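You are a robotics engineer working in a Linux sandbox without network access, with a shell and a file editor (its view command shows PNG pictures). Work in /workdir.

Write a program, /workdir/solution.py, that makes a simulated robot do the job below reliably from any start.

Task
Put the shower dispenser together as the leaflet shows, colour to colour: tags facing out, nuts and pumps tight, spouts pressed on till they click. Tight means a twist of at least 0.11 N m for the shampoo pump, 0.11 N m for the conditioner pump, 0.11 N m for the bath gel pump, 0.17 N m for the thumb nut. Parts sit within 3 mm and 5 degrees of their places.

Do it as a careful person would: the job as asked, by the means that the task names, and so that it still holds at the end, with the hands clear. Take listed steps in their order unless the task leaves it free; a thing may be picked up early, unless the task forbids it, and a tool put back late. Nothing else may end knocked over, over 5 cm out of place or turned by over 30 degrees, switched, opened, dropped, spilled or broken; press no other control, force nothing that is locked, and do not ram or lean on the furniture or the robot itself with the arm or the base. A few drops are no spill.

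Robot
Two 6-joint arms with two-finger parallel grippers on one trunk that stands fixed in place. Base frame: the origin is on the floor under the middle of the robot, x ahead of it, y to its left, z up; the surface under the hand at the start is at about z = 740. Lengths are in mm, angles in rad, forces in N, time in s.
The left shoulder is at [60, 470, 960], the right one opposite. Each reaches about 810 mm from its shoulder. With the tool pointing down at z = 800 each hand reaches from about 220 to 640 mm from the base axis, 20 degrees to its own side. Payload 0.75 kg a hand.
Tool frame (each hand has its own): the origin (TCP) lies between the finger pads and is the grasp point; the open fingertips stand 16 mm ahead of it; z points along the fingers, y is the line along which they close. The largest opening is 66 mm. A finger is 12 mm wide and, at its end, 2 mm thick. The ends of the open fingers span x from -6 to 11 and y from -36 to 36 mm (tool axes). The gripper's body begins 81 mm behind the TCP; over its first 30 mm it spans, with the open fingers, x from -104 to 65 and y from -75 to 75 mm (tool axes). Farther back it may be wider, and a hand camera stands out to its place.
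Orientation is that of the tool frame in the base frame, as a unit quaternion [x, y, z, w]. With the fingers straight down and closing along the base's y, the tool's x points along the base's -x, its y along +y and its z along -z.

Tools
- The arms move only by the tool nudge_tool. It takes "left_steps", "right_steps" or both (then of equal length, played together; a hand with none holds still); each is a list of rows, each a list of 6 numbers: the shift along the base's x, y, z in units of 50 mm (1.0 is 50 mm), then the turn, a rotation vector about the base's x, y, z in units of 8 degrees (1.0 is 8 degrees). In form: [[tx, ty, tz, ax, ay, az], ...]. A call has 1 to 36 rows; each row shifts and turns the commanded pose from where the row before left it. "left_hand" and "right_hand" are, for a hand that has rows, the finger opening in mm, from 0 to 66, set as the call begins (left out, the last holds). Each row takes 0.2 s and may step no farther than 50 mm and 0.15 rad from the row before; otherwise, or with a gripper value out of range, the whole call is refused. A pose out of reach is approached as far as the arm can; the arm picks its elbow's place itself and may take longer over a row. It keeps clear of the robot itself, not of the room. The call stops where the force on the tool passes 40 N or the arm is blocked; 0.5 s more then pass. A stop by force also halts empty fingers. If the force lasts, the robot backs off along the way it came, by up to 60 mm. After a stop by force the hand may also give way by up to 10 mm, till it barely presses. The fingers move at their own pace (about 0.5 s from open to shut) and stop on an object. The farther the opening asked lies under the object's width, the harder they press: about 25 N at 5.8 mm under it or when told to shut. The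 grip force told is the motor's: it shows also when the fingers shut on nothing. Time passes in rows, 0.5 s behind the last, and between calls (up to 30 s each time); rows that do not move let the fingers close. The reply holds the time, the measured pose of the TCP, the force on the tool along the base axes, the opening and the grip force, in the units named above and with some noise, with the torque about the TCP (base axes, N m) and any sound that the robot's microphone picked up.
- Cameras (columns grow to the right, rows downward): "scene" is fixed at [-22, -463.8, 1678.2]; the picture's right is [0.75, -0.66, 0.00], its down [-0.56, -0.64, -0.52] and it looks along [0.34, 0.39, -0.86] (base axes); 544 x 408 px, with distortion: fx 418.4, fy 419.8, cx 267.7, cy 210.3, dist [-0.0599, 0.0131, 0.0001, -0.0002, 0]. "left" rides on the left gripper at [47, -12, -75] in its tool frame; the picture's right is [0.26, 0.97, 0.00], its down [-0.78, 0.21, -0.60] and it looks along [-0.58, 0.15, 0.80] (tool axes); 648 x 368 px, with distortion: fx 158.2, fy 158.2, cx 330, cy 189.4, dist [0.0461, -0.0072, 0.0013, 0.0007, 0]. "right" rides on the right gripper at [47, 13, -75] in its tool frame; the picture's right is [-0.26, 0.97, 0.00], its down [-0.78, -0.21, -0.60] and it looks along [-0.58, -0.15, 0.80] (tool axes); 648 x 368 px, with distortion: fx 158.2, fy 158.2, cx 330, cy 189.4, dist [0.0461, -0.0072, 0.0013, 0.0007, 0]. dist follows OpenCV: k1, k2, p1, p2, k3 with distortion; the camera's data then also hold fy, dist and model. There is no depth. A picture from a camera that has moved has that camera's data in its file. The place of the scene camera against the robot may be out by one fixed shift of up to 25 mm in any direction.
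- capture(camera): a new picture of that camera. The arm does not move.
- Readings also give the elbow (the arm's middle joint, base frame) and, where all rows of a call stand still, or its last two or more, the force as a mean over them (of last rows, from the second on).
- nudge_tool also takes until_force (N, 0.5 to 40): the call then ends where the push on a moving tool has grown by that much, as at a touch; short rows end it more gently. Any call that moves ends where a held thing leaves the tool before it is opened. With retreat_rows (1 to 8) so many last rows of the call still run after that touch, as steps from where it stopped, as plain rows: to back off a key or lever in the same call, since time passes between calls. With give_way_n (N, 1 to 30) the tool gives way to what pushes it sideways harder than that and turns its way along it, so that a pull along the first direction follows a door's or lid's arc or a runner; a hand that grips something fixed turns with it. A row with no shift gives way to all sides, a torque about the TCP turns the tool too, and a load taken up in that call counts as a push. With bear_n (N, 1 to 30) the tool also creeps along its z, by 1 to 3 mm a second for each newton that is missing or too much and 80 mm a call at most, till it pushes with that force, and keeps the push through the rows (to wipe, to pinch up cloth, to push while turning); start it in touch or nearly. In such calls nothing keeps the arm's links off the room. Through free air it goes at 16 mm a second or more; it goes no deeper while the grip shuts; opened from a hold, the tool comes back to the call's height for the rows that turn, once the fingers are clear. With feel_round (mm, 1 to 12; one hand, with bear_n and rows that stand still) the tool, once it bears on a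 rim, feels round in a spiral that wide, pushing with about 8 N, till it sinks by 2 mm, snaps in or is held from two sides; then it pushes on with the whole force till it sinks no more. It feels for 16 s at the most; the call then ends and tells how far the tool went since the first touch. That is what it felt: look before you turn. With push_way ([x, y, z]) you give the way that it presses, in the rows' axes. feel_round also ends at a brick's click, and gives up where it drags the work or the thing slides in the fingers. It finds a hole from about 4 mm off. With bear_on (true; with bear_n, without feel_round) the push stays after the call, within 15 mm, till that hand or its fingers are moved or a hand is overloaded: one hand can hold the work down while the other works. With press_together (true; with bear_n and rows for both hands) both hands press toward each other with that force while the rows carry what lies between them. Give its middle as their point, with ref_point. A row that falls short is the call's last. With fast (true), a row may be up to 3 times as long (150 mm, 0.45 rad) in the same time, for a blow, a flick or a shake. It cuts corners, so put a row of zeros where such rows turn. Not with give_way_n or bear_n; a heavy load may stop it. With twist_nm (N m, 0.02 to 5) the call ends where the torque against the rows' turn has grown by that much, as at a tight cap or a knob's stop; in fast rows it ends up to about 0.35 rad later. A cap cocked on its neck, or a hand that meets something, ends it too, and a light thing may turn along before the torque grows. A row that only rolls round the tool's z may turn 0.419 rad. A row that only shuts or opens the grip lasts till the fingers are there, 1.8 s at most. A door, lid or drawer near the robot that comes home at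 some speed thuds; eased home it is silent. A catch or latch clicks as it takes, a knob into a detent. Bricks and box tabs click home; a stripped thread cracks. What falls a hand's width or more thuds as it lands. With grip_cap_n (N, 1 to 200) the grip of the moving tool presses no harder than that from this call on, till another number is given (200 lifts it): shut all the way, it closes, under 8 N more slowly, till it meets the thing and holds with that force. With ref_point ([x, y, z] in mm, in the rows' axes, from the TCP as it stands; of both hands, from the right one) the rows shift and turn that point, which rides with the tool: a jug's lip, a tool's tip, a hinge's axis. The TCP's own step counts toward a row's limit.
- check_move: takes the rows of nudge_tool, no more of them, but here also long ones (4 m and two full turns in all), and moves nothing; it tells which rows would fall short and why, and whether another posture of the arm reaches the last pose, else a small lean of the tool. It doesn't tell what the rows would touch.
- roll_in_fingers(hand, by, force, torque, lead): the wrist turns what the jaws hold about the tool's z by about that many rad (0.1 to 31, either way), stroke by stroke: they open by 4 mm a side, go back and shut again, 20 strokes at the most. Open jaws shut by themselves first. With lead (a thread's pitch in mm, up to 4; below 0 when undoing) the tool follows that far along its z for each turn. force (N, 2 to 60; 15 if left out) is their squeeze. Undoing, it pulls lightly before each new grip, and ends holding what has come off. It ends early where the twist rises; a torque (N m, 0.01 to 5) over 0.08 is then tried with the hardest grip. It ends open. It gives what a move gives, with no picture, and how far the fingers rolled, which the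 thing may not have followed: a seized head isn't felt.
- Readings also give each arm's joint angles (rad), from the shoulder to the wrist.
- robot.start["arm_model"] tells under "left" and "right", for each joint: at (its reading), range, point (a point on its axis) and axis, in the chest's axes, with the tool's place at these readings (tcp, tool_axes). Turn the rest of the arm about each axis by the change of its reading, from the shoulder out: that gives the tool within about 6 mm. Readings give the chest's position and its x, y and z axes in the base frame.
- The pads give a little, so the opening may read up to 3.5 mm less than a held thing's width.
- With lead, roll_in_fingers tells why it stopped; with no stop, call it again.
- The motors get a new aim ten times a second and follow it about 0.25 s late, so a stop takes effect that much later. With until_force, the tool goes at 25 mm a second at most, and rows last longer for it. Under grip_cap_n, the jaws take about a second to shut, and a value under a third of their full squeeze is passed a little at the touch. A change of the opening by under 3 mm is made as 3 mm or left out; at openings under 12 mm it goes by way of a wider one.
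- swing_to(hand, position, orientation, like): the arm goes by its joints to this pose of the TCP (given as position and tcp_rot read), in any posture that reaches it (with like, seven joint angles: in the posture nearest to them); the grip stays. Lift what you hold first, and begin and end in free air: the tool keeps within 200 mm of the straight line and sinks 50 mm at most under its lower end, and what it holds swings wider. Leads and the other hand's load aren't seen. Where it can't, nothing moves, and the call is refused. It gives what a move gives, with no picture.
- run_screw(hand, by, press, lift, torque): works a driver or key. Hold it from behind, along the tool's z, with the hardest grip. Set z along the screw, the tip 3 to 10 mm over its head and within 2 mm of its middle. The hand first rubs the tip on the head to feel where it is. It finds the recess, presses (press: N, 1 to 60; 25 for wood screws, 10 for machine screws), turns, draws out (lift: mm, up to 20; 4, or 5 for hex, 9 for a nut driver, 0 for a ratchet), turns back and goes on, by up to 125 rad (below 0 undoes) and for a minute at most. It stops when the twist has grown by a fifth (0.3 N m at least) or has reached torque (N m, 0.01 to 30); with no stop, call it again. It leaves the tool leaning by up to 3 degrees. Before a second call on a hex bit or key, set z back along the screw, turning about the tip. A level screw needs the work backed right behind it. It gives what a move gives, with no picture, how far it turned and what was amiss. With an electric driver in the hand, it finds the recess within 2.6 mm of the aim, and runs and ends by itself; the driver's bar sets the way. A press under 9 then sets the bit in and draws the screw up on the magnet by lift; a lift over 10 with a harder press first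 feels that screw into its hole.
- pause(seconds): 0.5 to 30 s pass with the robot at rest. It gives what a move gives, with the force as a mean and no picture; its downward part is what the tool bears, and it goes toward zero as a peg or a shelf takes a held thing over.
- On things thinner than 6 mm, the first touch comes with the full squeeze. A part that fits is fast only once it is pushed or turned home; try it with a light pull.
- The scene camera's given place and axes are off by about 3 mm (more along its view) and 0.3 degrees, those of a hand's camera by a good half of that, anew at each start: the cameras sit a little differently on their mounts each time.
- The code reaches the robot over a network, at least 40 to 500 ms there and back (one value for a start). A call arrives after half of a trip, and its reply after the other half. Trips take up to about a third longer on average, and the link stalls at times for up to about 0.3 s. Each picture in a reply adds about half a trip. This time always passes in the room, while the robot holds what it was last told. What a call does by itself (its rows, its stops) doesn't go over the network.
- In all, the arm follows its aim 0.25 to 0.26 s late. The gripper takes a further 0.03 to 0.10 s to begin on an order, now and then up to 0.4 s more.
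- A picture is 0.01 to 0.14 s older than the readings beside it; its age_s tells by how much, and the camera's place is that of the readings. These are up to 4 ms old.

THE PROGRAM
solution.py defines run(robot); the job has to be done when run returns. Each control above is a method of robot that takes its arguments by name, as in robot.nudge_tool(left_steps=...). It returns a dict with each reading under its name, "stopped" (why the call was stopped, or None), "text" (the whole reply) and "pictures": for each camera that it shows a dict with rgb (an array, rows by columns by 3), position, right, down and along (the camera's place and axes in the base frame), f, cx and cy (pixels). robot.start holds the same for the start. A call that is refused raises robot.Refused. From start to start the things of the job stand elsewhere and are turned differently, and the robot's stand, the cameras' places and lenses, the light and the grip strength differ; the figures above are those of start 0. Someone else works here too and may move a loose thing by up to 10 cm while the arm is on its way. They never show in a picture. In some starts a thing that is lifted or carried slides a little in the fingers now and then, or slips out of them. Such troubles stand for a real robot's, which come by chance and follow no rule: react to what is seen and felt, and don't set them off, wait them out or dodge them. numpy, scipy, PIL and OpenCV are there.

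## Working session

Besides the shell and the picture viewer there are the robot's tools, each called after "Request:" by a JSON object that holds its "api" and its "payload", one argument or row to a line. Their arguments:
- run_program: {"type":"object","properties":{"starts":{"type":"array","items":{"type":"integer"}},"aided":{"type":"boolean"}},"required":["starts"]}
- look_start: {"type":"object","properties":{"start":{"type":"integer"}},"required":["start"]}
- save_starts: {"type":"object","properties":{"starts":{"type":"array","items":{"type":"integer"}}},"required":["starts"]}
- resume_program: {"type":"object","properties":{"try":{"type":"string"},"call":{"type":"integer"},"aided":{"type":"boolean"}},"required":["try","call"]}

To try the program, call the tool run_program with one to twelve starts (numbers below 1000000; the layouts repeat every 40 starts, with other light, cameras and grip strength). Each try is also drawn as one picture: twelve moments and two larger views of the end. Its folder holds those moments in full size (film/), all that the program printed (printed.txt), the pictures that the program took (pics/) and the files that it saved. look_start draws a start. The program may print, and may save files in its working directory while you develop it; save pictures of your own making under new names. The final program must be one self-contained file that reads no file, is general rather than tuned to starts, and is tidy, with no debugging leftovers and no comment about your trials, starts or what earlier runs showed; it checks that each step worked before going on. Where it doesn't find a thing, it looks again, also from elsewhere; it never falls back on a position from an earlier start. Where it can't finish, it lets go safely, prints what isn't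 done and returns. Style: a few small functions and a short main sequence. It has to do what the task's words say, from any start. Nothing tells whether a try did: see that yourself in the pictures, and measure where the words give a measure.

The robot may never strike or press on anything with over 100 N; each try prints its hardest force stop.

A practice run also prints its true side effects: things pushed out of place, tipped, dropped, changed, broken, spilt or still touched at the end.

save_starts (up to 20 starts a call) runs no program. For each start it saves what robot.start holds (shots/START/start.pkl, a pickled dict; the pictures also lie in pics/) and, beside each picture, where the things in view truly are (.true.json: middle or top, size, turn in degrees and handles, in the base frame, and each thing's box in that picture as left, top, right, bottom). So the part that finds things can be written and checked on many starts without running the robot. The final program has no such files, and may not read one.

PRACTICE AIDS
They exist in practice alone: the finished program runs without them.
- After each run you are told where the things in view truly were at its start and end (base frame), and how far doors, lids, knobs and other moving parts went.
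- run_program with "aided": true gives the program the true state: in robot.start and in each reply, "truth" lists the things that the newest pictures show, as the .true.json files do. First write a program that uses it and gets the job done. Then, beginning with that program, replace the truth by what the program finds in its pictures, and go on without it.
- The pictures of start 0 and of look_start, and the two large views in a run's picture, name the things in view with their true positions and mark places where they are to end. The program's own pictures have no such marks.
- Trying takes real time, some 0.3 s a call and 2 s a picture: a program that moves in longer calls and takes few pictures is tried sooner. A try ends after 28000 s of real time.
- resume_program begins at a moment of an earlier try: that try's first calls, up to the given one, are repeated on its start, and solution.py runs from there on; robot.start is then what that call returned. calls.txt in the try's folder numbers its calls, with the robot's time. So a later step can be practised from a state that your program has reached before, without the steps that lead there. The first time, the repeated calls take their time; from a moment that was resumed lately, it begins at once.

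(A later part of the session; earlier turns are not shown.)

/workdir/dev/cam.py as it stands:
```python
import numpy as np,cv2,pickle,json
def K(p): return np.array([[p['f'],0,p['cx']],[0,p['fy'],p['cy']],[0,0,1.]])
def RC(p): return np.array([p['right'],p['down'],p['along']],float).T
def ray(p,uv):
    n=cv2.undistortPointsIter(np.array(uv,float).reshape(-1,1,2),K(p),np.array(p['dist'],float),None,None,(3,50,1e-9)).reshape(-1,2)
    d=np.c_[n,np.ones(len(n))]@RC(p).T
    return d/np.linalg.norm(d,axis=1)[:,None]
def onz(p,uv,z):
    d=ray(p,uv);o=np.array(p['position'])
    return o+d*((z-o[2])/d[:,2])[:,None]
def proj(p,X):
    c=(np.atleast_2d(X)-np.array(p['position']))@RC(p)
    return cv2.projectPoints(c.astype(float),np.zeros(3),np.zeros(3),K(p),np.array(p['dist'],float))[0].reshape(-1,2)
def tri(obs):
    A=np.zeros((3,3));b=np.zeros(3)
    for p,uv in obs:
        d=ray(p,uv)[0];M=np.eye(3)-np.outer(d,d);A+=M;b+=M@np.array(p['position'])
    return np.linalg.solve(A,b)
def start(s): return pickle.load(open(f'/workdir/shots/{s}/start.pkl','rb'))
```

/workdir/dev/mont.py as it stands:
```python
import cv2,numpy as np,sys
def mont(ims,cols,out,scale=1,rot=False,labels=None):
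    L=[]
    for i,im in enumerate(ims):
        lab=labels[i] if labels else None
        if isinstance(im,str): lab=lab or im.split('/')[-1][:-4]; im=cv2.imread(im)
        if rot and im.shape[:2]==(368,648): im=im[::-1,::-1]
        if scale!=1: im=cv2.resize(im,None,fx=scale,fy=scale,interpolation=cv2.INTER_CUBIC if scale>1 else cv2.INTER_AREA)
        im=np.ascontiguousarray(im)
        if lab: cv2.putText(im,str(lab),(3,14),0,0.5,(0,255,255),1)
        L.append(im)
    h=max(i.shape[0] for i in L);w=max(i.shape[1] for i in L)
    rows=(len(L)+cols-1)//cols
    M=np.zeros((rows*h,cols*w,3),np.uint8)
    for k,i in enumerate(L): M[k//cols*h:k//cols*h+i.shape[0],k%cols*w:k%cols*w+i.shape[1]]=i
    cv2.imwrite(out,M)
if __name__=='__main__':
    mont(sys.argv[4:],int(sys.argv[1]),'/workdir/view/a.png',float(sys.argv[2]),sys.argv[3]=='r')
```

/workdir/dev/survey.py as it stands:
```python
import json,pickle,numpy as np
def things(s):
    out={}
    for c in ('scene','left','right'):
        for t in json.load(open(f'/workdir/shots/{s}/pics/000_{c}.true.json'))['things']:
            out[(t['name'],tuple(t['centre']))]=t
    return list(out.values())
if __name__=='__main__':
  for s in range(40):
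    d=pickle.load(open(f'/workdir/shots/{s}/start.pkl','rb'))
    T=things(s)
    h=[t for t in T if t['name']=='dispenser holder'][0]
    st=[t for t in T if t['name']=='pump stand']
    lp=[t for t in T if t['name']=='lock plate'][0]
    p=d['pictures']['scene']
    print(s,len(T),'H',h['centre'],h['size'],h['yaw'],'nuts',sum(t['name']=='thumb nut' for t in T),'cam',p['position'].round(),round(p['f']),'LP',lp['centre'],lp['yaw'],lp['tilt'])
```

View /workdir/view/a.png

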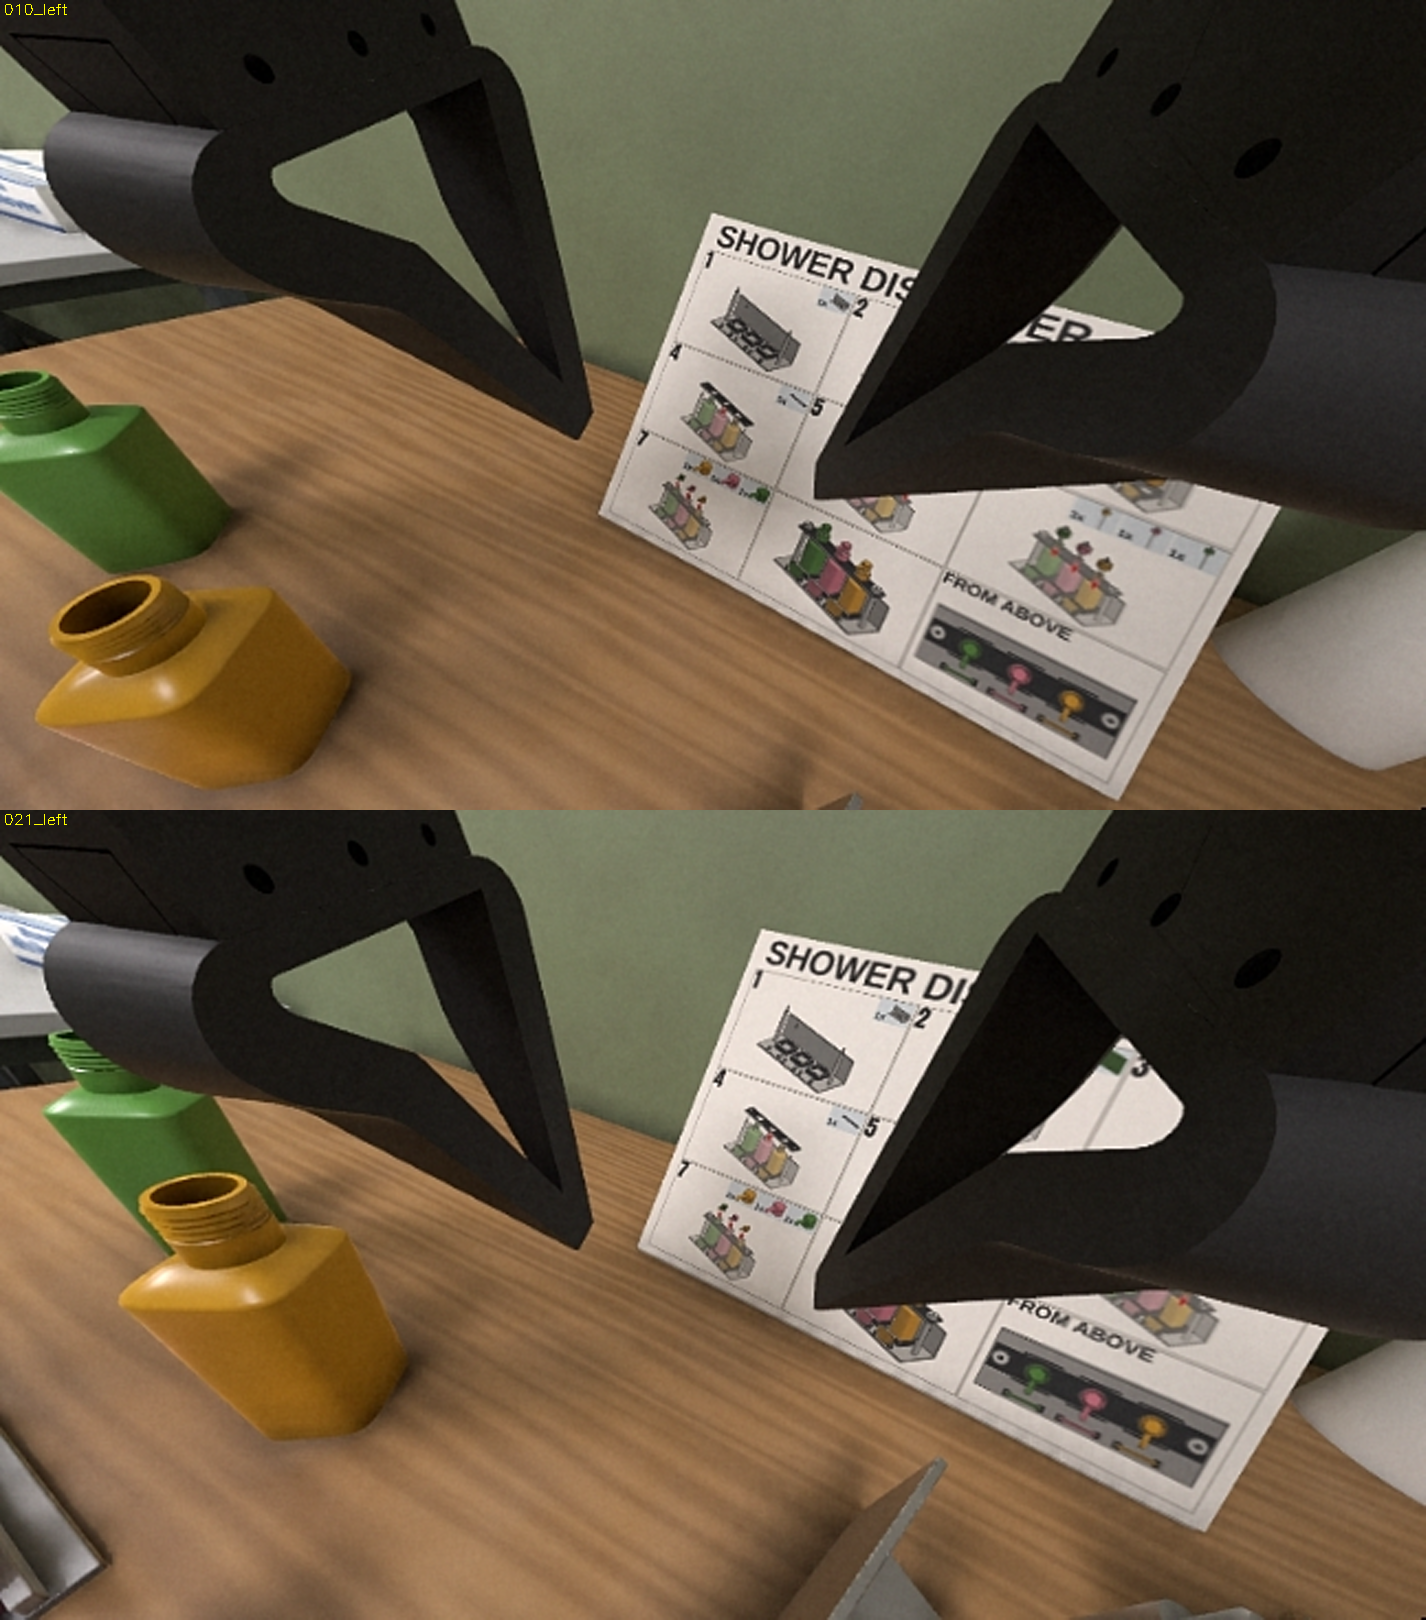

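```bash
cd /workdir; cat > dev/kin.py <<'E'
import numpy as np, pickle, time
from scipy.spatial.transform import Rotation as Rot
SIDE={'left':-1,'right':1}
def rv(v): return Rot.from_rotvec(v).as_matrix()
def vr(R): return Rot.from_matrix(R).as_rotvec()
def Rx(a): c,s=np.cos(a),np.sin(a); return np.array([[1,0,0],[0,c,-s],[0,s,c]])
def Ry(a): c,s=np.cos(a),np.sin(a); return np.array([[c,0,s],[0,1,0],[-s,0,c]])
def Rz(a): c,s=np.cos(a),np.sin(a); return np.array([[c,-s,0],[s,c,0],[0,0,1]])
def T(p=(0,0,0),R=np.eye(3)):
    M=np.eye(4);M[:3,:3]=R;M[:3,3]=p;return M
inv=np.linalg.inv
def shoulder(h): return np.array([60,-470.*SIDE[h],960])
UP=np.hypot(59.55,300);OFF=np.arctan2(59.55,300);FORE=300.;HAND=199.8
LO=np.array([-3.054,-1.815,0.035,-3.054,-1.83,-3.054]);HI=np.array([3.054,1.2217,3.107,3.054,2.199,3.054])
def fk(h,q,full=False):
    R1=Rz(q[0]);e=shoulder(h)+R1@Ry(q[1]+OFF)@[0,0,UP]
    R3=R1@Ry(q[1]+q[2]);w=e+R3@[0,0,FORE]
    R4=R3@Rz(q[3]);R=R4@Ry(q[4])@Rz(q[5])
    M=T(w+R[:,2]*HAND,R)
    if full: return M,np.array([shoulder(h),shoulder(h),e,w,w,w]),np.array([[0,0,1],R1[:,1],R1[:,1],R3[:,2],R4[:,1],R[:,2]])
    return M
def ik(h,M):
    w=M[:3,3]-M[:3,2]*HAND-shoulder(h)
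    q0=np.arctan2(w[1],w[0]);d=np.linalg.norm(w)
    c=(d*d-UP*UP-FORE*FORE)/(2*UP*FORE)
    if abs(c)>1: return None
    b=np.arccos(c)
    q1=np.arctan2(np.hypot(w[0],w[1]),w[2])-np.arctan2(FORE*np.sin(b),UP+FORE*c)-OFF
    q2=b+OFF
    W=(Rz(q0)@Ry(q1+q2)).T@M[:3,:3]
    return np.array([q0,q1,q2,np.arctan2(W[1,2],W[0,2]),np.arccos(np.clip(W[2,2],-1,1)),np.arctan2(W[2,1],-W[2,0])])
def joints(r,h):
    q=np.delete(np.array(r[h+'_joint angles']),2);q[[0,3,5]]*=SIDE[h];return q
def read(r,h): return T(r[h+'_position'],Rot.from_quat(r[h+'_tcp_rot']).as_matrix())
def camT(p):
    u,_,v=np.linalg.svd(np.array([p['right'],p['down'],p['along']],float).T)
    return T(p['position'],u@v)
def down(yaw=0,lean=0,way=None):
    """tool pointing down, camera looking toward azimuth yaw; tool z leaning by lean toward azimuth way"""
    way=yaw if way is None else way
    return Rz(way)@Ry(-lean)@Rz(yaw-way)@Ry(np.pi)
class Rig:
    def __init__(s,robot):
        s.robot=robot;s.r=robot.start;s.cmd={h:read(s.r,h) for h in SIDE};s.log=[];s.shots=[]
    def rows(s,h,poses):
        out=[]
        for M in poses:
            c=s.cmd[h];out.append([*((M[:3,3]-c[:3,3])/50),*(np.degrees(vr(M[:3,:3]@c[:3,:3].T))/8)]);s.cmd[h]=M
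        return [[float(x) for x in r] for r in out]
    def play(s,h,poses,**kw):
        for i in range(0,len(poses),36):
            s.r=s.robot.nudge_tool(**{h+'_steps':s.rows(h,poses[i:i+36])},**kw)
            s.log.append(dict(h=h,cmd=s.cmd[h].copy(),r={k:v for k,v in s.r.items() if k not in('pictures',)}))
            if s.r['stopped']: print('STOP',s.r['stopped']);break
        return s.r
    def ok(s,h,M):
        q=ik(h,M);return q is not None and (q>LO+.03).all() and (q<HI-.03).all() and q[2]>OFF+0.2
    def goj(s,h,M,**kw):
        if not s.ok(h,M): print('unreachable',h,M[:3,3].round(),ik(h,M));return False
        a,b=ik(h,s.cmd[h]),ik(h,M)
        for n in range(1,200):
            P=[fk(h,a+(b-a)*t) for t in np.linspace(0,1,n+1)]
            if all(np.linalg.norm(x[:3,3]-y[:3,3])<40 and np.linalg.norm(vr(x[:3,:3]@y[:3,:3].T))<.14 for x,y in zip(P,P[1:])): break
        s.play(h,P[1:],**kw);return True
    def gol(s,h,M,step=30,**kw):
        c=s.cmd[h];d=M[:3,3]-c[:3,3];w=vr(M[:3,:3]@c[:3,:3].T)
        n=int(max(np.linalg.norm(d)/step,np.linalg.norm(w)/.14))+1
        return s.play(h,[T(c[:3,3]+d*t,rv(w*t)@c[:3,:3]) for t in np.arange(1,n+1)/n],**kw)
    def shot(s,cam,tag=''):
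        c=s.robot.capture(camera=cam);p=c['pictures'][cam]
        s.shots.append(dict(cam=cam,tag=tag,pic=p,r={k:v for k,v in s.r.items() if k!='pictures'},cmd={h:m.copy() for h,m in s.cmd.items()},truth=c.get('truth')))
        return p
    def save(s): pickle.dump(dict(log=s.log,shots=s.shots),open('log.pkl','wb'))
E
python3 - <<'E'
import sys; sys.path.insert(0,'/workdir/dev')
from kin import *; from cam import start
from survey import things
np.set_printoptions(precision=4,suppress=True,linewidth=150)
for s in (0,1,2,3):
  d=start(s)
  for h in SIDE:
    q=joints(d,h);M=read(d,h);print(fk(h,q)[:3,3]-M[:3,3],ik(h,M)-q)
    C=inv(M)@camT(d['pictures'][h]);print('   ',C[:3,3],Rot.from_matrix(C[:3,:3]).as_euler('ZXZ',degrees=True))
for t in things(3): print(t['name'],t['centre'],t['yaw'])
print([sorted(int(t['yaw']) for t in things(s) if 'tag' in t['name']) for s in range(40)])
E
```

```text
[-0.1135  0.2678 -0.6206] [ 0.0005  0.0006 -0.003  -0.0013  0.0014  0.0006]
    [ 46.431  -10.9849 -75.5594] [-104.7933   36.817   179.9513]
[-0.3977  0.4273 -0.4568] [-0.0013 -0.0011 -0.0004 -0.     -0.002  -0.0024]
    [ 46.5836  12.3446 -75.8052] [ -75.0854   36.6772 -179.9697]
[-0.4181  0.4397 -0.3883] [ 0.0002  0.0007 -0.0025 -0.     -0.0007 -0.0011]
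    [ 48.4318 -11.341  -75.336 ] [-104.947    36.6071 -179.8305]
[ 0.1551 -0.0719 -0.0638] [ 0.0002 -0.0014  0.0014 -0.     -0.0014 -0.0008]
    [ 46.682   13.0928 -75.8289] [ -75.2353   36.57   -179.8605]
[ 0.2158  0.2967 -0.237 ] [-0.0008 -0.0002 -0.0005 -0.0002 -0.0002 -0.0007]
    [ 45.6269 -13.7325 -75.7682] [-104.8347   36.6387  179.8777]
[ 0.4852 -0.2748 -0.5331] [ 0.0008 -0.0021  0.0015  0.0007 -0.0012 -0.    ]
    [ 47.7844  12.1333 -76.0447] [-75.1044  36.6658 179.9125]
[-0.1076  0.107   0.2589] [-0.0005 -0.0005  0.0018  0.0015 -0.0024  0.0006]
    [ 48.2262 -13.3884 -75.5775] [-104.8733   36.5372 -179.9488]
[-0.1346 -0.3868 -0.309 ] [ 0.0006 -0.0005 -0.0004  0.0006 -0.0008  0.0017]
    [ 47.5345  12.5904 -75.7791] [-75.0983  36.6244 179.9398]
dispenser holder [392.0, -30.0, 809.0] -88.0
shampoo refill [534.0, 307.0, 809.0] -105.0
shampoo tag [416.0, 359.0, 762.0] -112.0
conditioner refill [553.0, -21.0, 809.0] 81.0
conditioner tag [358.0, 215.0, 762.0] -112.0
bath gel refill [528.0, 154.0, 809.0] 64.0
bath gel tag [387.0, 287.0, 762.0] -112.0
lock plate [276.0, 266.0, 755.0] -85.0
shampoo pump [554.0, -160.0, 751.0] -162.0
shampoo spout [314.0, -464.0, 750.0] -21.0
conditioner pump [320.0, -212.0, 754.0] -38.0
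conditioner spout [601.0, -341.0, 750.0] -151.0
bath gel pump [399.0, -525.0, 751.0] 158.0
bath gel spout [494.0, -493.0, 750.0] 67.0
thumb nut [284.0, 42.0, 746.0] -151.0
thumb nut [381.0, -224.0, 746.0] -113.0
[[-95, -95, -95], [-114, -114, -114], [-78, -78, -78], [-112, -112, -112], [-104, -104, -104], [-109, -109, -109], [-97, -97, -97], [-92, -92, -92], [-82, -82, -82], [-86, -86, -86], [-100, -100, -100], [-91, -91, -91], [-90, -90, -90], [-89, -89, -89], [-98, -98, -98], [-78, -78, -78], [-91, -91, -91], [-90, -90, -90], [-89, -89, -89], [-93, -93, -93], [-91, -91, -91], [-88, -88, -88], [-65, -65, -65], [-95, -95, -95], [-81, -81, -81], [-91, -91, -91], [-90, -90, -90], [-99, -99, -99], [-105, -105, -105], [-81, -81, -81], [-105, -105, -105], [-89, -89, -89], [-98, -98, -98], [-86, -86, -86], [-91, -91, -91], [-93, -93, -93], [-96, -96, -96], [-120, -120, -120], [-93, -93, -93], [-88, -88, -88]]
```

```bash
cd /workdir; cat > solution.py <<'E'
import sys; sys.path.insert(0,'/workdir/dev')
from kin import *
D=np.radians
def run(robot):
    g=Rig(robot);t0=time.time()
    def v(h,p,yaw,lean=0,way=None,tag=''):
        if g.goj(h,T(p,down(D(yaw),D(lean),None if way is None else D(way)))):
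            g.play(h,[g.cmd[h]]);t=time.time();g.shot(h,tag);print(len(g.shots)-1,h,p,yaw,lean,tag,round(time.time()-t,2),round(time.time()-t0),g.r['time'])
    L,R='left','right'
    v(R,[350,-400,1050],0)
    v(L,[330,60,1000],0)
    v(L,[340,50,900],0,0,tag='holder')
    v(L,[340,50,830],0,15,tag='holder')
    v(L,[330,-30,830],0,25,-30,tag='holder')
    v(L,[330,-30,900],0,40,-20,tag='holder')
    v(L,[390,90,920],0,0,tag='holder')
    v(L,[390,90,920],-90,0,tag='holder')
    v(L,[390,60,920],-90,30,tag='holder')
    v(L,[400,50,920],-180,0,tag='holder')
    v(L,[400,90,920],90,0,tag='holder')
    v(L,[400,200,950],0,0,tag='tags')
    v(L,[360,290,830],-22,0,tag='tags')
    v(L,[350,300,810],-22,25,tag='tags')
    v(L,[390,290,850],-112,0,tag='tags')
    v(L,[400,290,900],-200,0,tag='tags')
    v(L,[270,266,900],0,0,tag='plate')
    v(L,[270,266,810],0,0,tag='plate')
    v(L,[240,266,810],0,30,tag='plate')
    v(L,[280,170,810],-90,0,tag='plate')
    v(L,[280,266,810],-90,20,tag='plate')
    v(L,[280,266,850],-180,0,tag='plate')
    v(L,[350,266,950],0,0)
    v(L,[520,300,930],0,0,tag='bottle')
    v(L,[470,300,900],0,35,tag='bottle')
    v(L,[450,300,1000],0,0)
    v(L,[560,120,980],-10,45,-25,tag='leaflet')
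    v(L,[350,400,1050],0,0)
    g.shot('scene')
    v(R,[350,-150,1000],0)
    v(R,[340,-110,900],0,0,tag='holder')
    v(R,[335,-110,830],0,20,tag='holder')
    v(R,[390,-150,920],0,0,tag='holder')
    v(R,[390,-150,920],90,0,tag='holder')
    v(R,[380,-190,900],70,30,tag='holder')
    v(R,[400,-110,920],180,0,tag='holder')
    v(R,[390,-110,920],-80,0,tag='holder')
    v(R,[370,-250,920],0,0)
    v(R,[375,-245,795],0,0,tag='nut')
    v(R,[310,-240,800],45,0,tag='pump')
    v(R,[290,-240,800],-45,0,tag='pump')
    v(R,[280,-260,800],0,25,tag='pump')
    v(R,[310,-464,850],0,0,tag='spout')
    v(R,[314,-464,790],0,0,tag='spout')
    v(R,[314,-464,790],90,0,tag='spout')
    v(R,[314,-464,790],180,0,tag='spout')
    v(R,[290,-464,785],-20,35,tag='spout')
    v(R,[399,-515,800],-20,0,tag='pump')
    v(R,[399,-515,800],70,0,tag='pump')
    v(R,[399,-490,800],-110,25,tag='pump')
    v(R,[400,-450,950],0,0)
    v(R,[460,-330,930],0,0,tag='stand')
    v(R,[450,-300,1000],0,0)
    v(R,[610,-130,950],20,50,30,tag='leaflet')
    v(R,[600,-60,950],20,55,35,tag='leaflet')
    v(R,[630,-130,1030],20,55,30,tag='leaflet')
    v(R,[400,-400,1050],0,0)
    g.shot('scene')
    g.save()
E
python3 - <<'E'
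import sys; sys.path.insert(0,'/workdir/dev')
from cam import *; from mont import mont
mont([start(s)['pictures']['left']['rgb'][120:220,240:420,::-1] for s in range(12)],4,'/workdir/view/a.png',2)
E
```

```text
(no output)
```

Request:
{"api": "run_program", "payload": {
  "starts": [3],
  "aided": true
}}

```text
start 3: the program ran to its end; ended at 219 s after 164 calls; force stops 0; side effects: none; picture: runs/005_start3/film.png
truly, at the start (base frame, mm): dispenser holder middle [392.0, -30.0, 809.0], turned -88.0 degrees; shampoo refill middle [534.0, 307.0, 809.0], turned -105.0 degrees; shampoo tag middle [416.0, 359.0, 762.0], turned -112.0 degrees; conditioner refill middle [553.0, -21.0, 809.0], turned 81.0 degrees; conditioner tag middle [358.0, 215.0, 762.0], turned -112.0 degrees; bath gel refill middle [528.0, 154.0, 809.0], turned 64.0 degrees; bath gel tag middle [387.0, 287.0, 762.0], turned -112.0 degrees; lock plate middle [276.0, 266.0, 755.0], turned -85.0 degrees; shampoo pump middle [554.0, -160.0, 751.0], turned -162.0 degrees; shampoo spout middle [314.0, -464.0, 750.0], turned -21.0 degrees; conditioner pump middle [320.0, -212.0, 754.0], turned -38.0 degrees; conditioner spout middle [601.0, -341.0, 750.0], turned -151.0 degrees; bath gel pump middle [399.0, -525.0, 751.0], turned 158.0 degrees; bath gel spout middle [494.0, -493.0, 750.0], turned 67.0 degrees; thumb nut middle [284.0, 42.0, 746.0], turned -151.0 degrees; thumb nut middle [381.0, -224.0, 746.0], turned -113.0 degrees
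truly, at the end (base frame, mm): dispenser holder middle [392.0, -30.0, 809.0], turned -88.0 degrees; shampoo refill middle [534.0, 307.0, 809.0], turned -105.0 degrees; shampoo tag middle [416.0, 359.0, 762.0], turned -112.0 degrees; conditioner refill middle [553.0, -21.0, 809.0], turned 81.0 degrees; conditioner tag middle [358.0, 215.0, 762.0], turned -112.0 degrees; bath gel refill middle [528.0, 154.0, 809.0], turned 64.0 degrees; bath gel tag middle [387.0, 287.0, 762.0], turned -112.0 degrees; lock plate middle [276.0, 266.0, 755.0], turned -85.0 degrees; shampoo pump middle [554.0, -160.0, 751.0], turned -162.0 degrees; shampoo spout middle [314.0, -464.0, 750.0], turned -21.0 degrees; conditioner pump middle [320.0, -212.0, 754.0], turned -38.0 degrees; conditioner spout middle [601.0, -341.0, 750.0], turned -151.0 degrees; bath gel pump middle [399.0, -525.0, 751.0], turned 158.0 degrees; bath gel spout middle [494.0, -493.0, 750.0], turned 67.0 degrees; thumb nut middle [284.0, 42.0, 746.0], turned -151.0 degrees; thumb nut middle [381.0, -224.0, 746.0], turned -113.0 degrees
0 30 holder 0.75 17 27.2
9 left [400, 50, 920] -180 0 holder 0.95 20 32.0
10 left [400, 90, 920] 90 0 holder 0.82 25 40.9
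11 left [400, 200, 950] 0 0 tags 0.86 27 45.5
12 left [360, 290, 830] -22 0 tags 0.68 29 48.5
13 left [350, 300, 810] -22 25 tags 0.74 31 51.6
14 left [390, 290, 850] -112 0 tags 1.02 35 56.6
15 left [400, 290, 900] -200 0 tags 0.92 37 60.9
16 left [270, 266, 900] 0 0 plate 0.69 41 68.4
17 left [270, 266, 810] 0 0 plate 0.7 43 71.2
18 left [240, 266, 810] 0 30 plate 0.67 45 74.7
19 left [280, 170, 810] -90 0 plate 0.71 48 79.7
20 left [280, 266, 810] -90 20 plate 0.74 50 82.6
21 left [280, 266, 850] -180 0 plate 0.73 53 87.4
22 left [350, 266, 950] 0 0  0.68 56 94.2
23 left [520, 300, 930] 0 0 bottle 0.74 58 97.3
24 left [470, 300, 900] 0 35 bottle 0.61 60 101.0
25 left [450, 300, 1000] 0 0  0.64 62 104.6
26 left [560, 120, 980] -10 45 leaflet 0.72 64 108.2
27 left [350, 400, 1050] 0 0  0.82 66 112.4
29 right [350, -150, 1000] 0 0  0.69 69 116.7
30 right [340, -110, 900] 0 0 holder 0.85 71 119.5
31 right [335, -110, 830] 0 20 holder 0.76 73 122.6
32 right [390, -150, 920] 0 0 holder 0.72 75 125.5
33 right [390, -150, 920] 90 0 holder 0.72 77 130.1
34 right [380, -190, 900] 70 30 holder 0.98 79 133.4
35 right [400, -110, 920] 180 0 holder 0.71 82 138.7
36 right [390, -110, 920] -80 0 holder 0.7 86 147.5
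37 right [370, -250, 920] 0 0  0.69 89 151.7
38 right [375, -245, 795] 0 0 nut 0.78 91 154.7
39 right [310, -240, 800] 45 0 pump 0.65 92 158.2
40 right [290, -240, 800] -45 0 pump 0.65 94 162.7
41 right [280, -260, 800] 0 25 pump 0.6 96 166.1
42 right [310, -464, 850] 0 0 spout 0.63 98 169.9
43 right [314, -464, 790] 0 0 spout 0.54 100 172.5
44 right [314, -464, 790] 90 0 spout 0.63 102 177.0
unreachable right [ 314. -464.  790.] [ 2.36176550e-02  1.43843627e-01  2.46592672e+00  5.70308085e-18
  5.31822308e-01 -3.11797500e+00]
unreachable right [ 290. -464.  785.] [ 0.35395376  0.15196692  2.90246426 -2.34773357  0.54691288  3.03315921]
45 right [399, -515, 800] -20 0 pump 0.58 105 182.0
46 right [399, -515, 800] 70 0 pump 0.65 107 186.6
47 right [399, -490, 800] -110 25 pump 0.59 110 193.6
48 right [400, -450, 950] 0 0  0.68 113 198.9
49 right [460, -330, 930] 0 0 stand 0.75 115 201.9
50 right [450, -300, 1000] 0 0  0.68 117 204.5
51 right [610, -130, 950] 20 50 leaflet 0.6 119 208.1
52 right [600, -60, 950] 20 55 leaflet 0.61 120 210.6
53 right [630, -130, 1030] 20 55 leaflet 0.6 122 213.4
54 right [400, -400, 1050] 0 0  0.56 124 217.7
```

View /workdir/view/a.png

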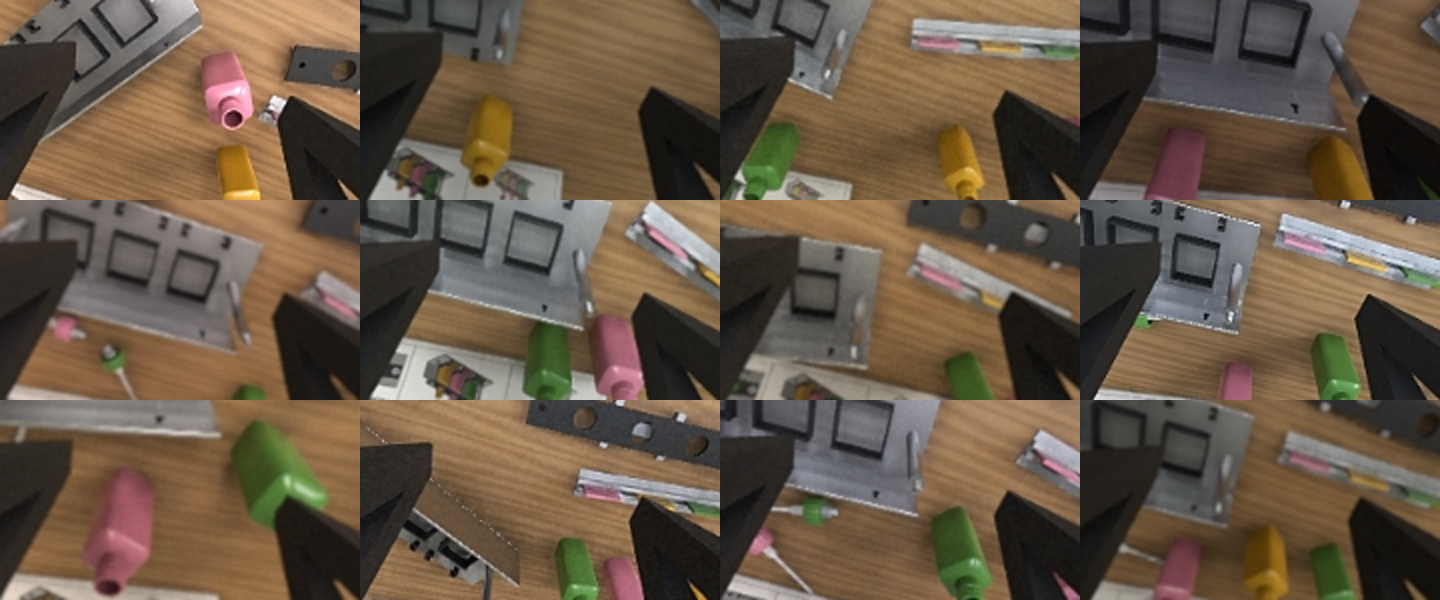

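```bash
cd /workdir; cat > dev/sh.py <<'E'
import sys,pickle,glob; sys.path.insert(0,'/workdir/dev')
from mont import mont
def load(run): return pickle.load(open(glob.glob(f'/workdir/runs/{int(run):03d}_*/log.pkl')[0],'rb'))
if __name__=='__main__':
    S=load(sys.argv[1])['shots'];ids=[int(i) for i in sys.argv[5:]]
    mont([S[i]['pic']['rgb'][...,::-1] for i in ids],int(sys.argv[3]),f'/workdir/view/{sys.argv[2]}.png',float(sys.argv[4]),True,[str(i) for i in ids])
E
python3 dev/sh.py 5 a 2 1.4 2 3 4 7 8 34; python3 dev/sh.py 5 b 2 1.4 12 13 14 15 17 18
```

```text
(no output)
```

View /workdir/view/a.png

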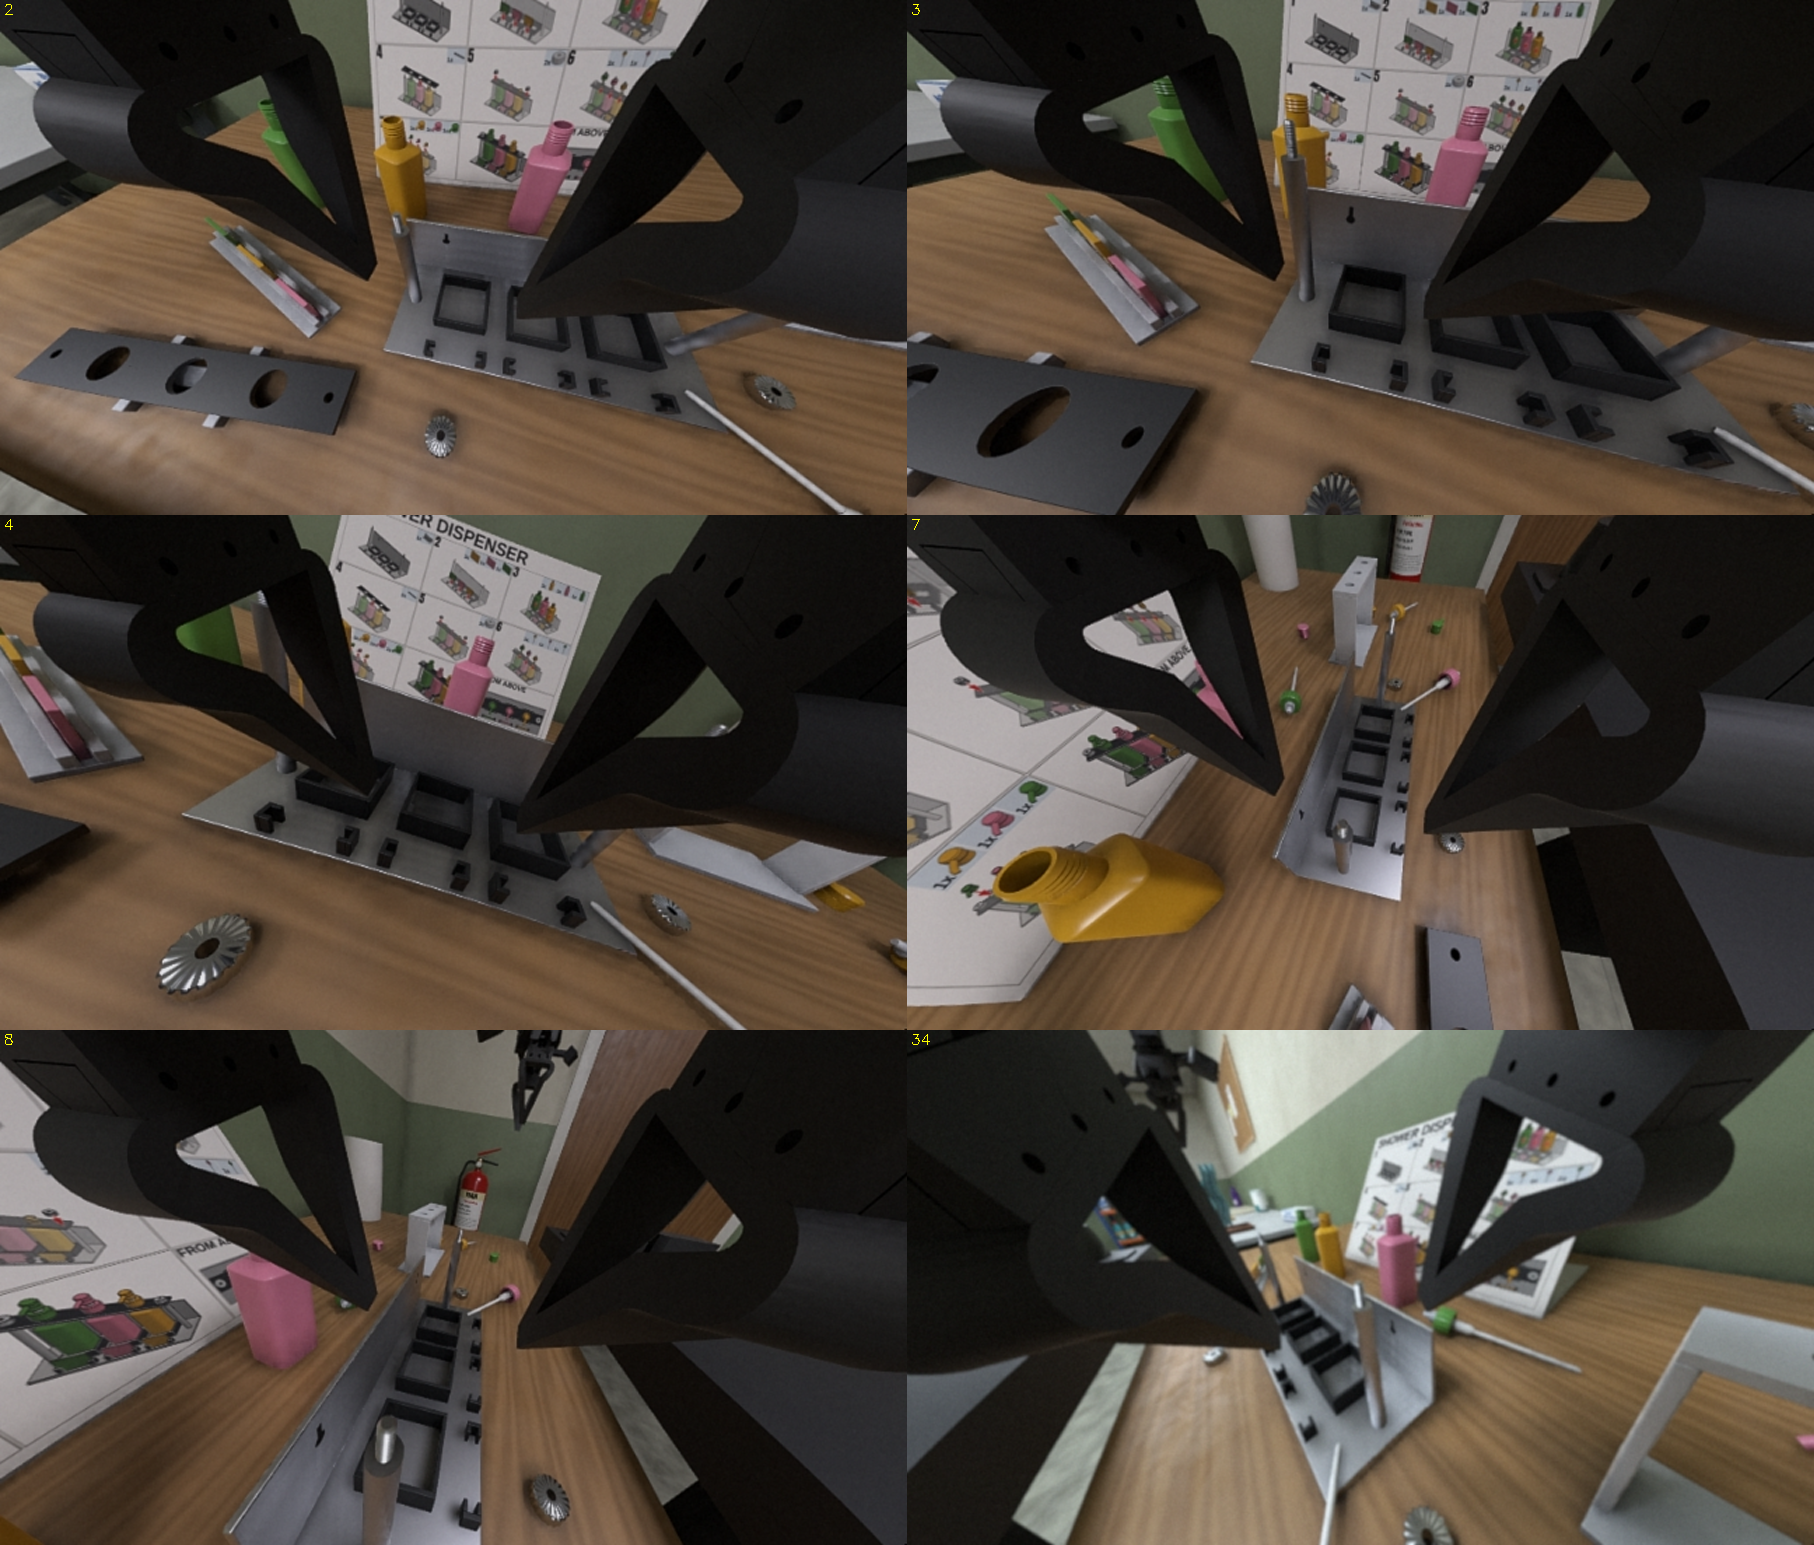

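View /workdir/view/b.png

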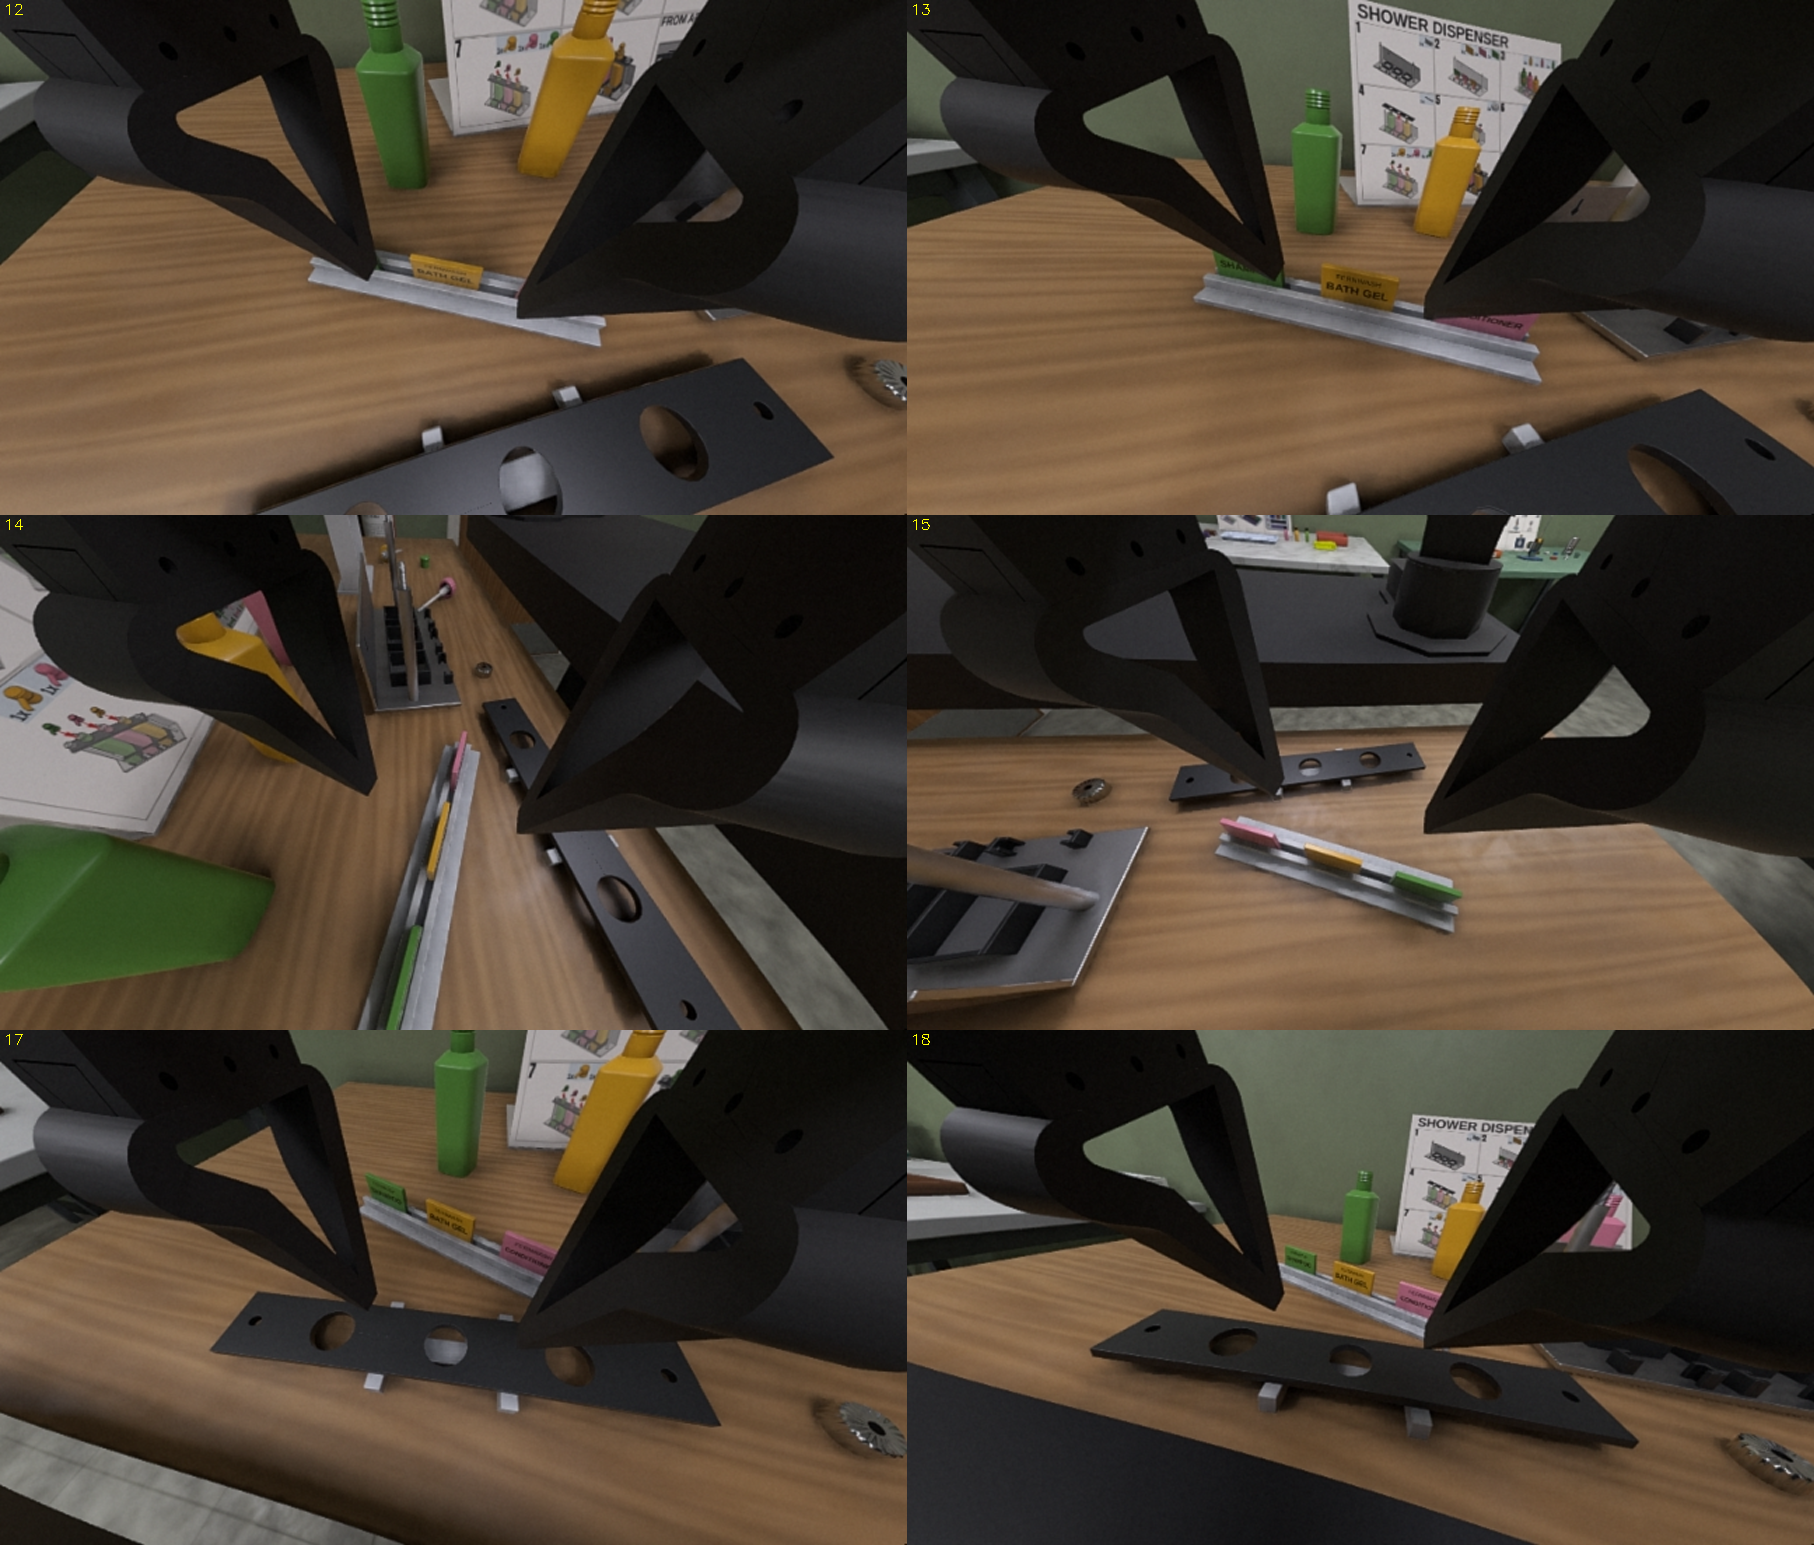

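```bash
cd /workdir; python3 - <<'E'
import sys; sys.path.insert(0,'/workdir/dev')
from sh import *
S=load(5)['shots']
ids=[38,39,40,41,43,44,45,46,47]
mont([S[i]['pic']['rgb'][::-1,::-1,::-1][160:368,170:470] for i in ids],3,'/workdir/view/a.png',2,False,[str(i) for i in ids])
E
python3 dev/sh.py 5 b 2 1.4 51 52
```

```text
(no output)
```

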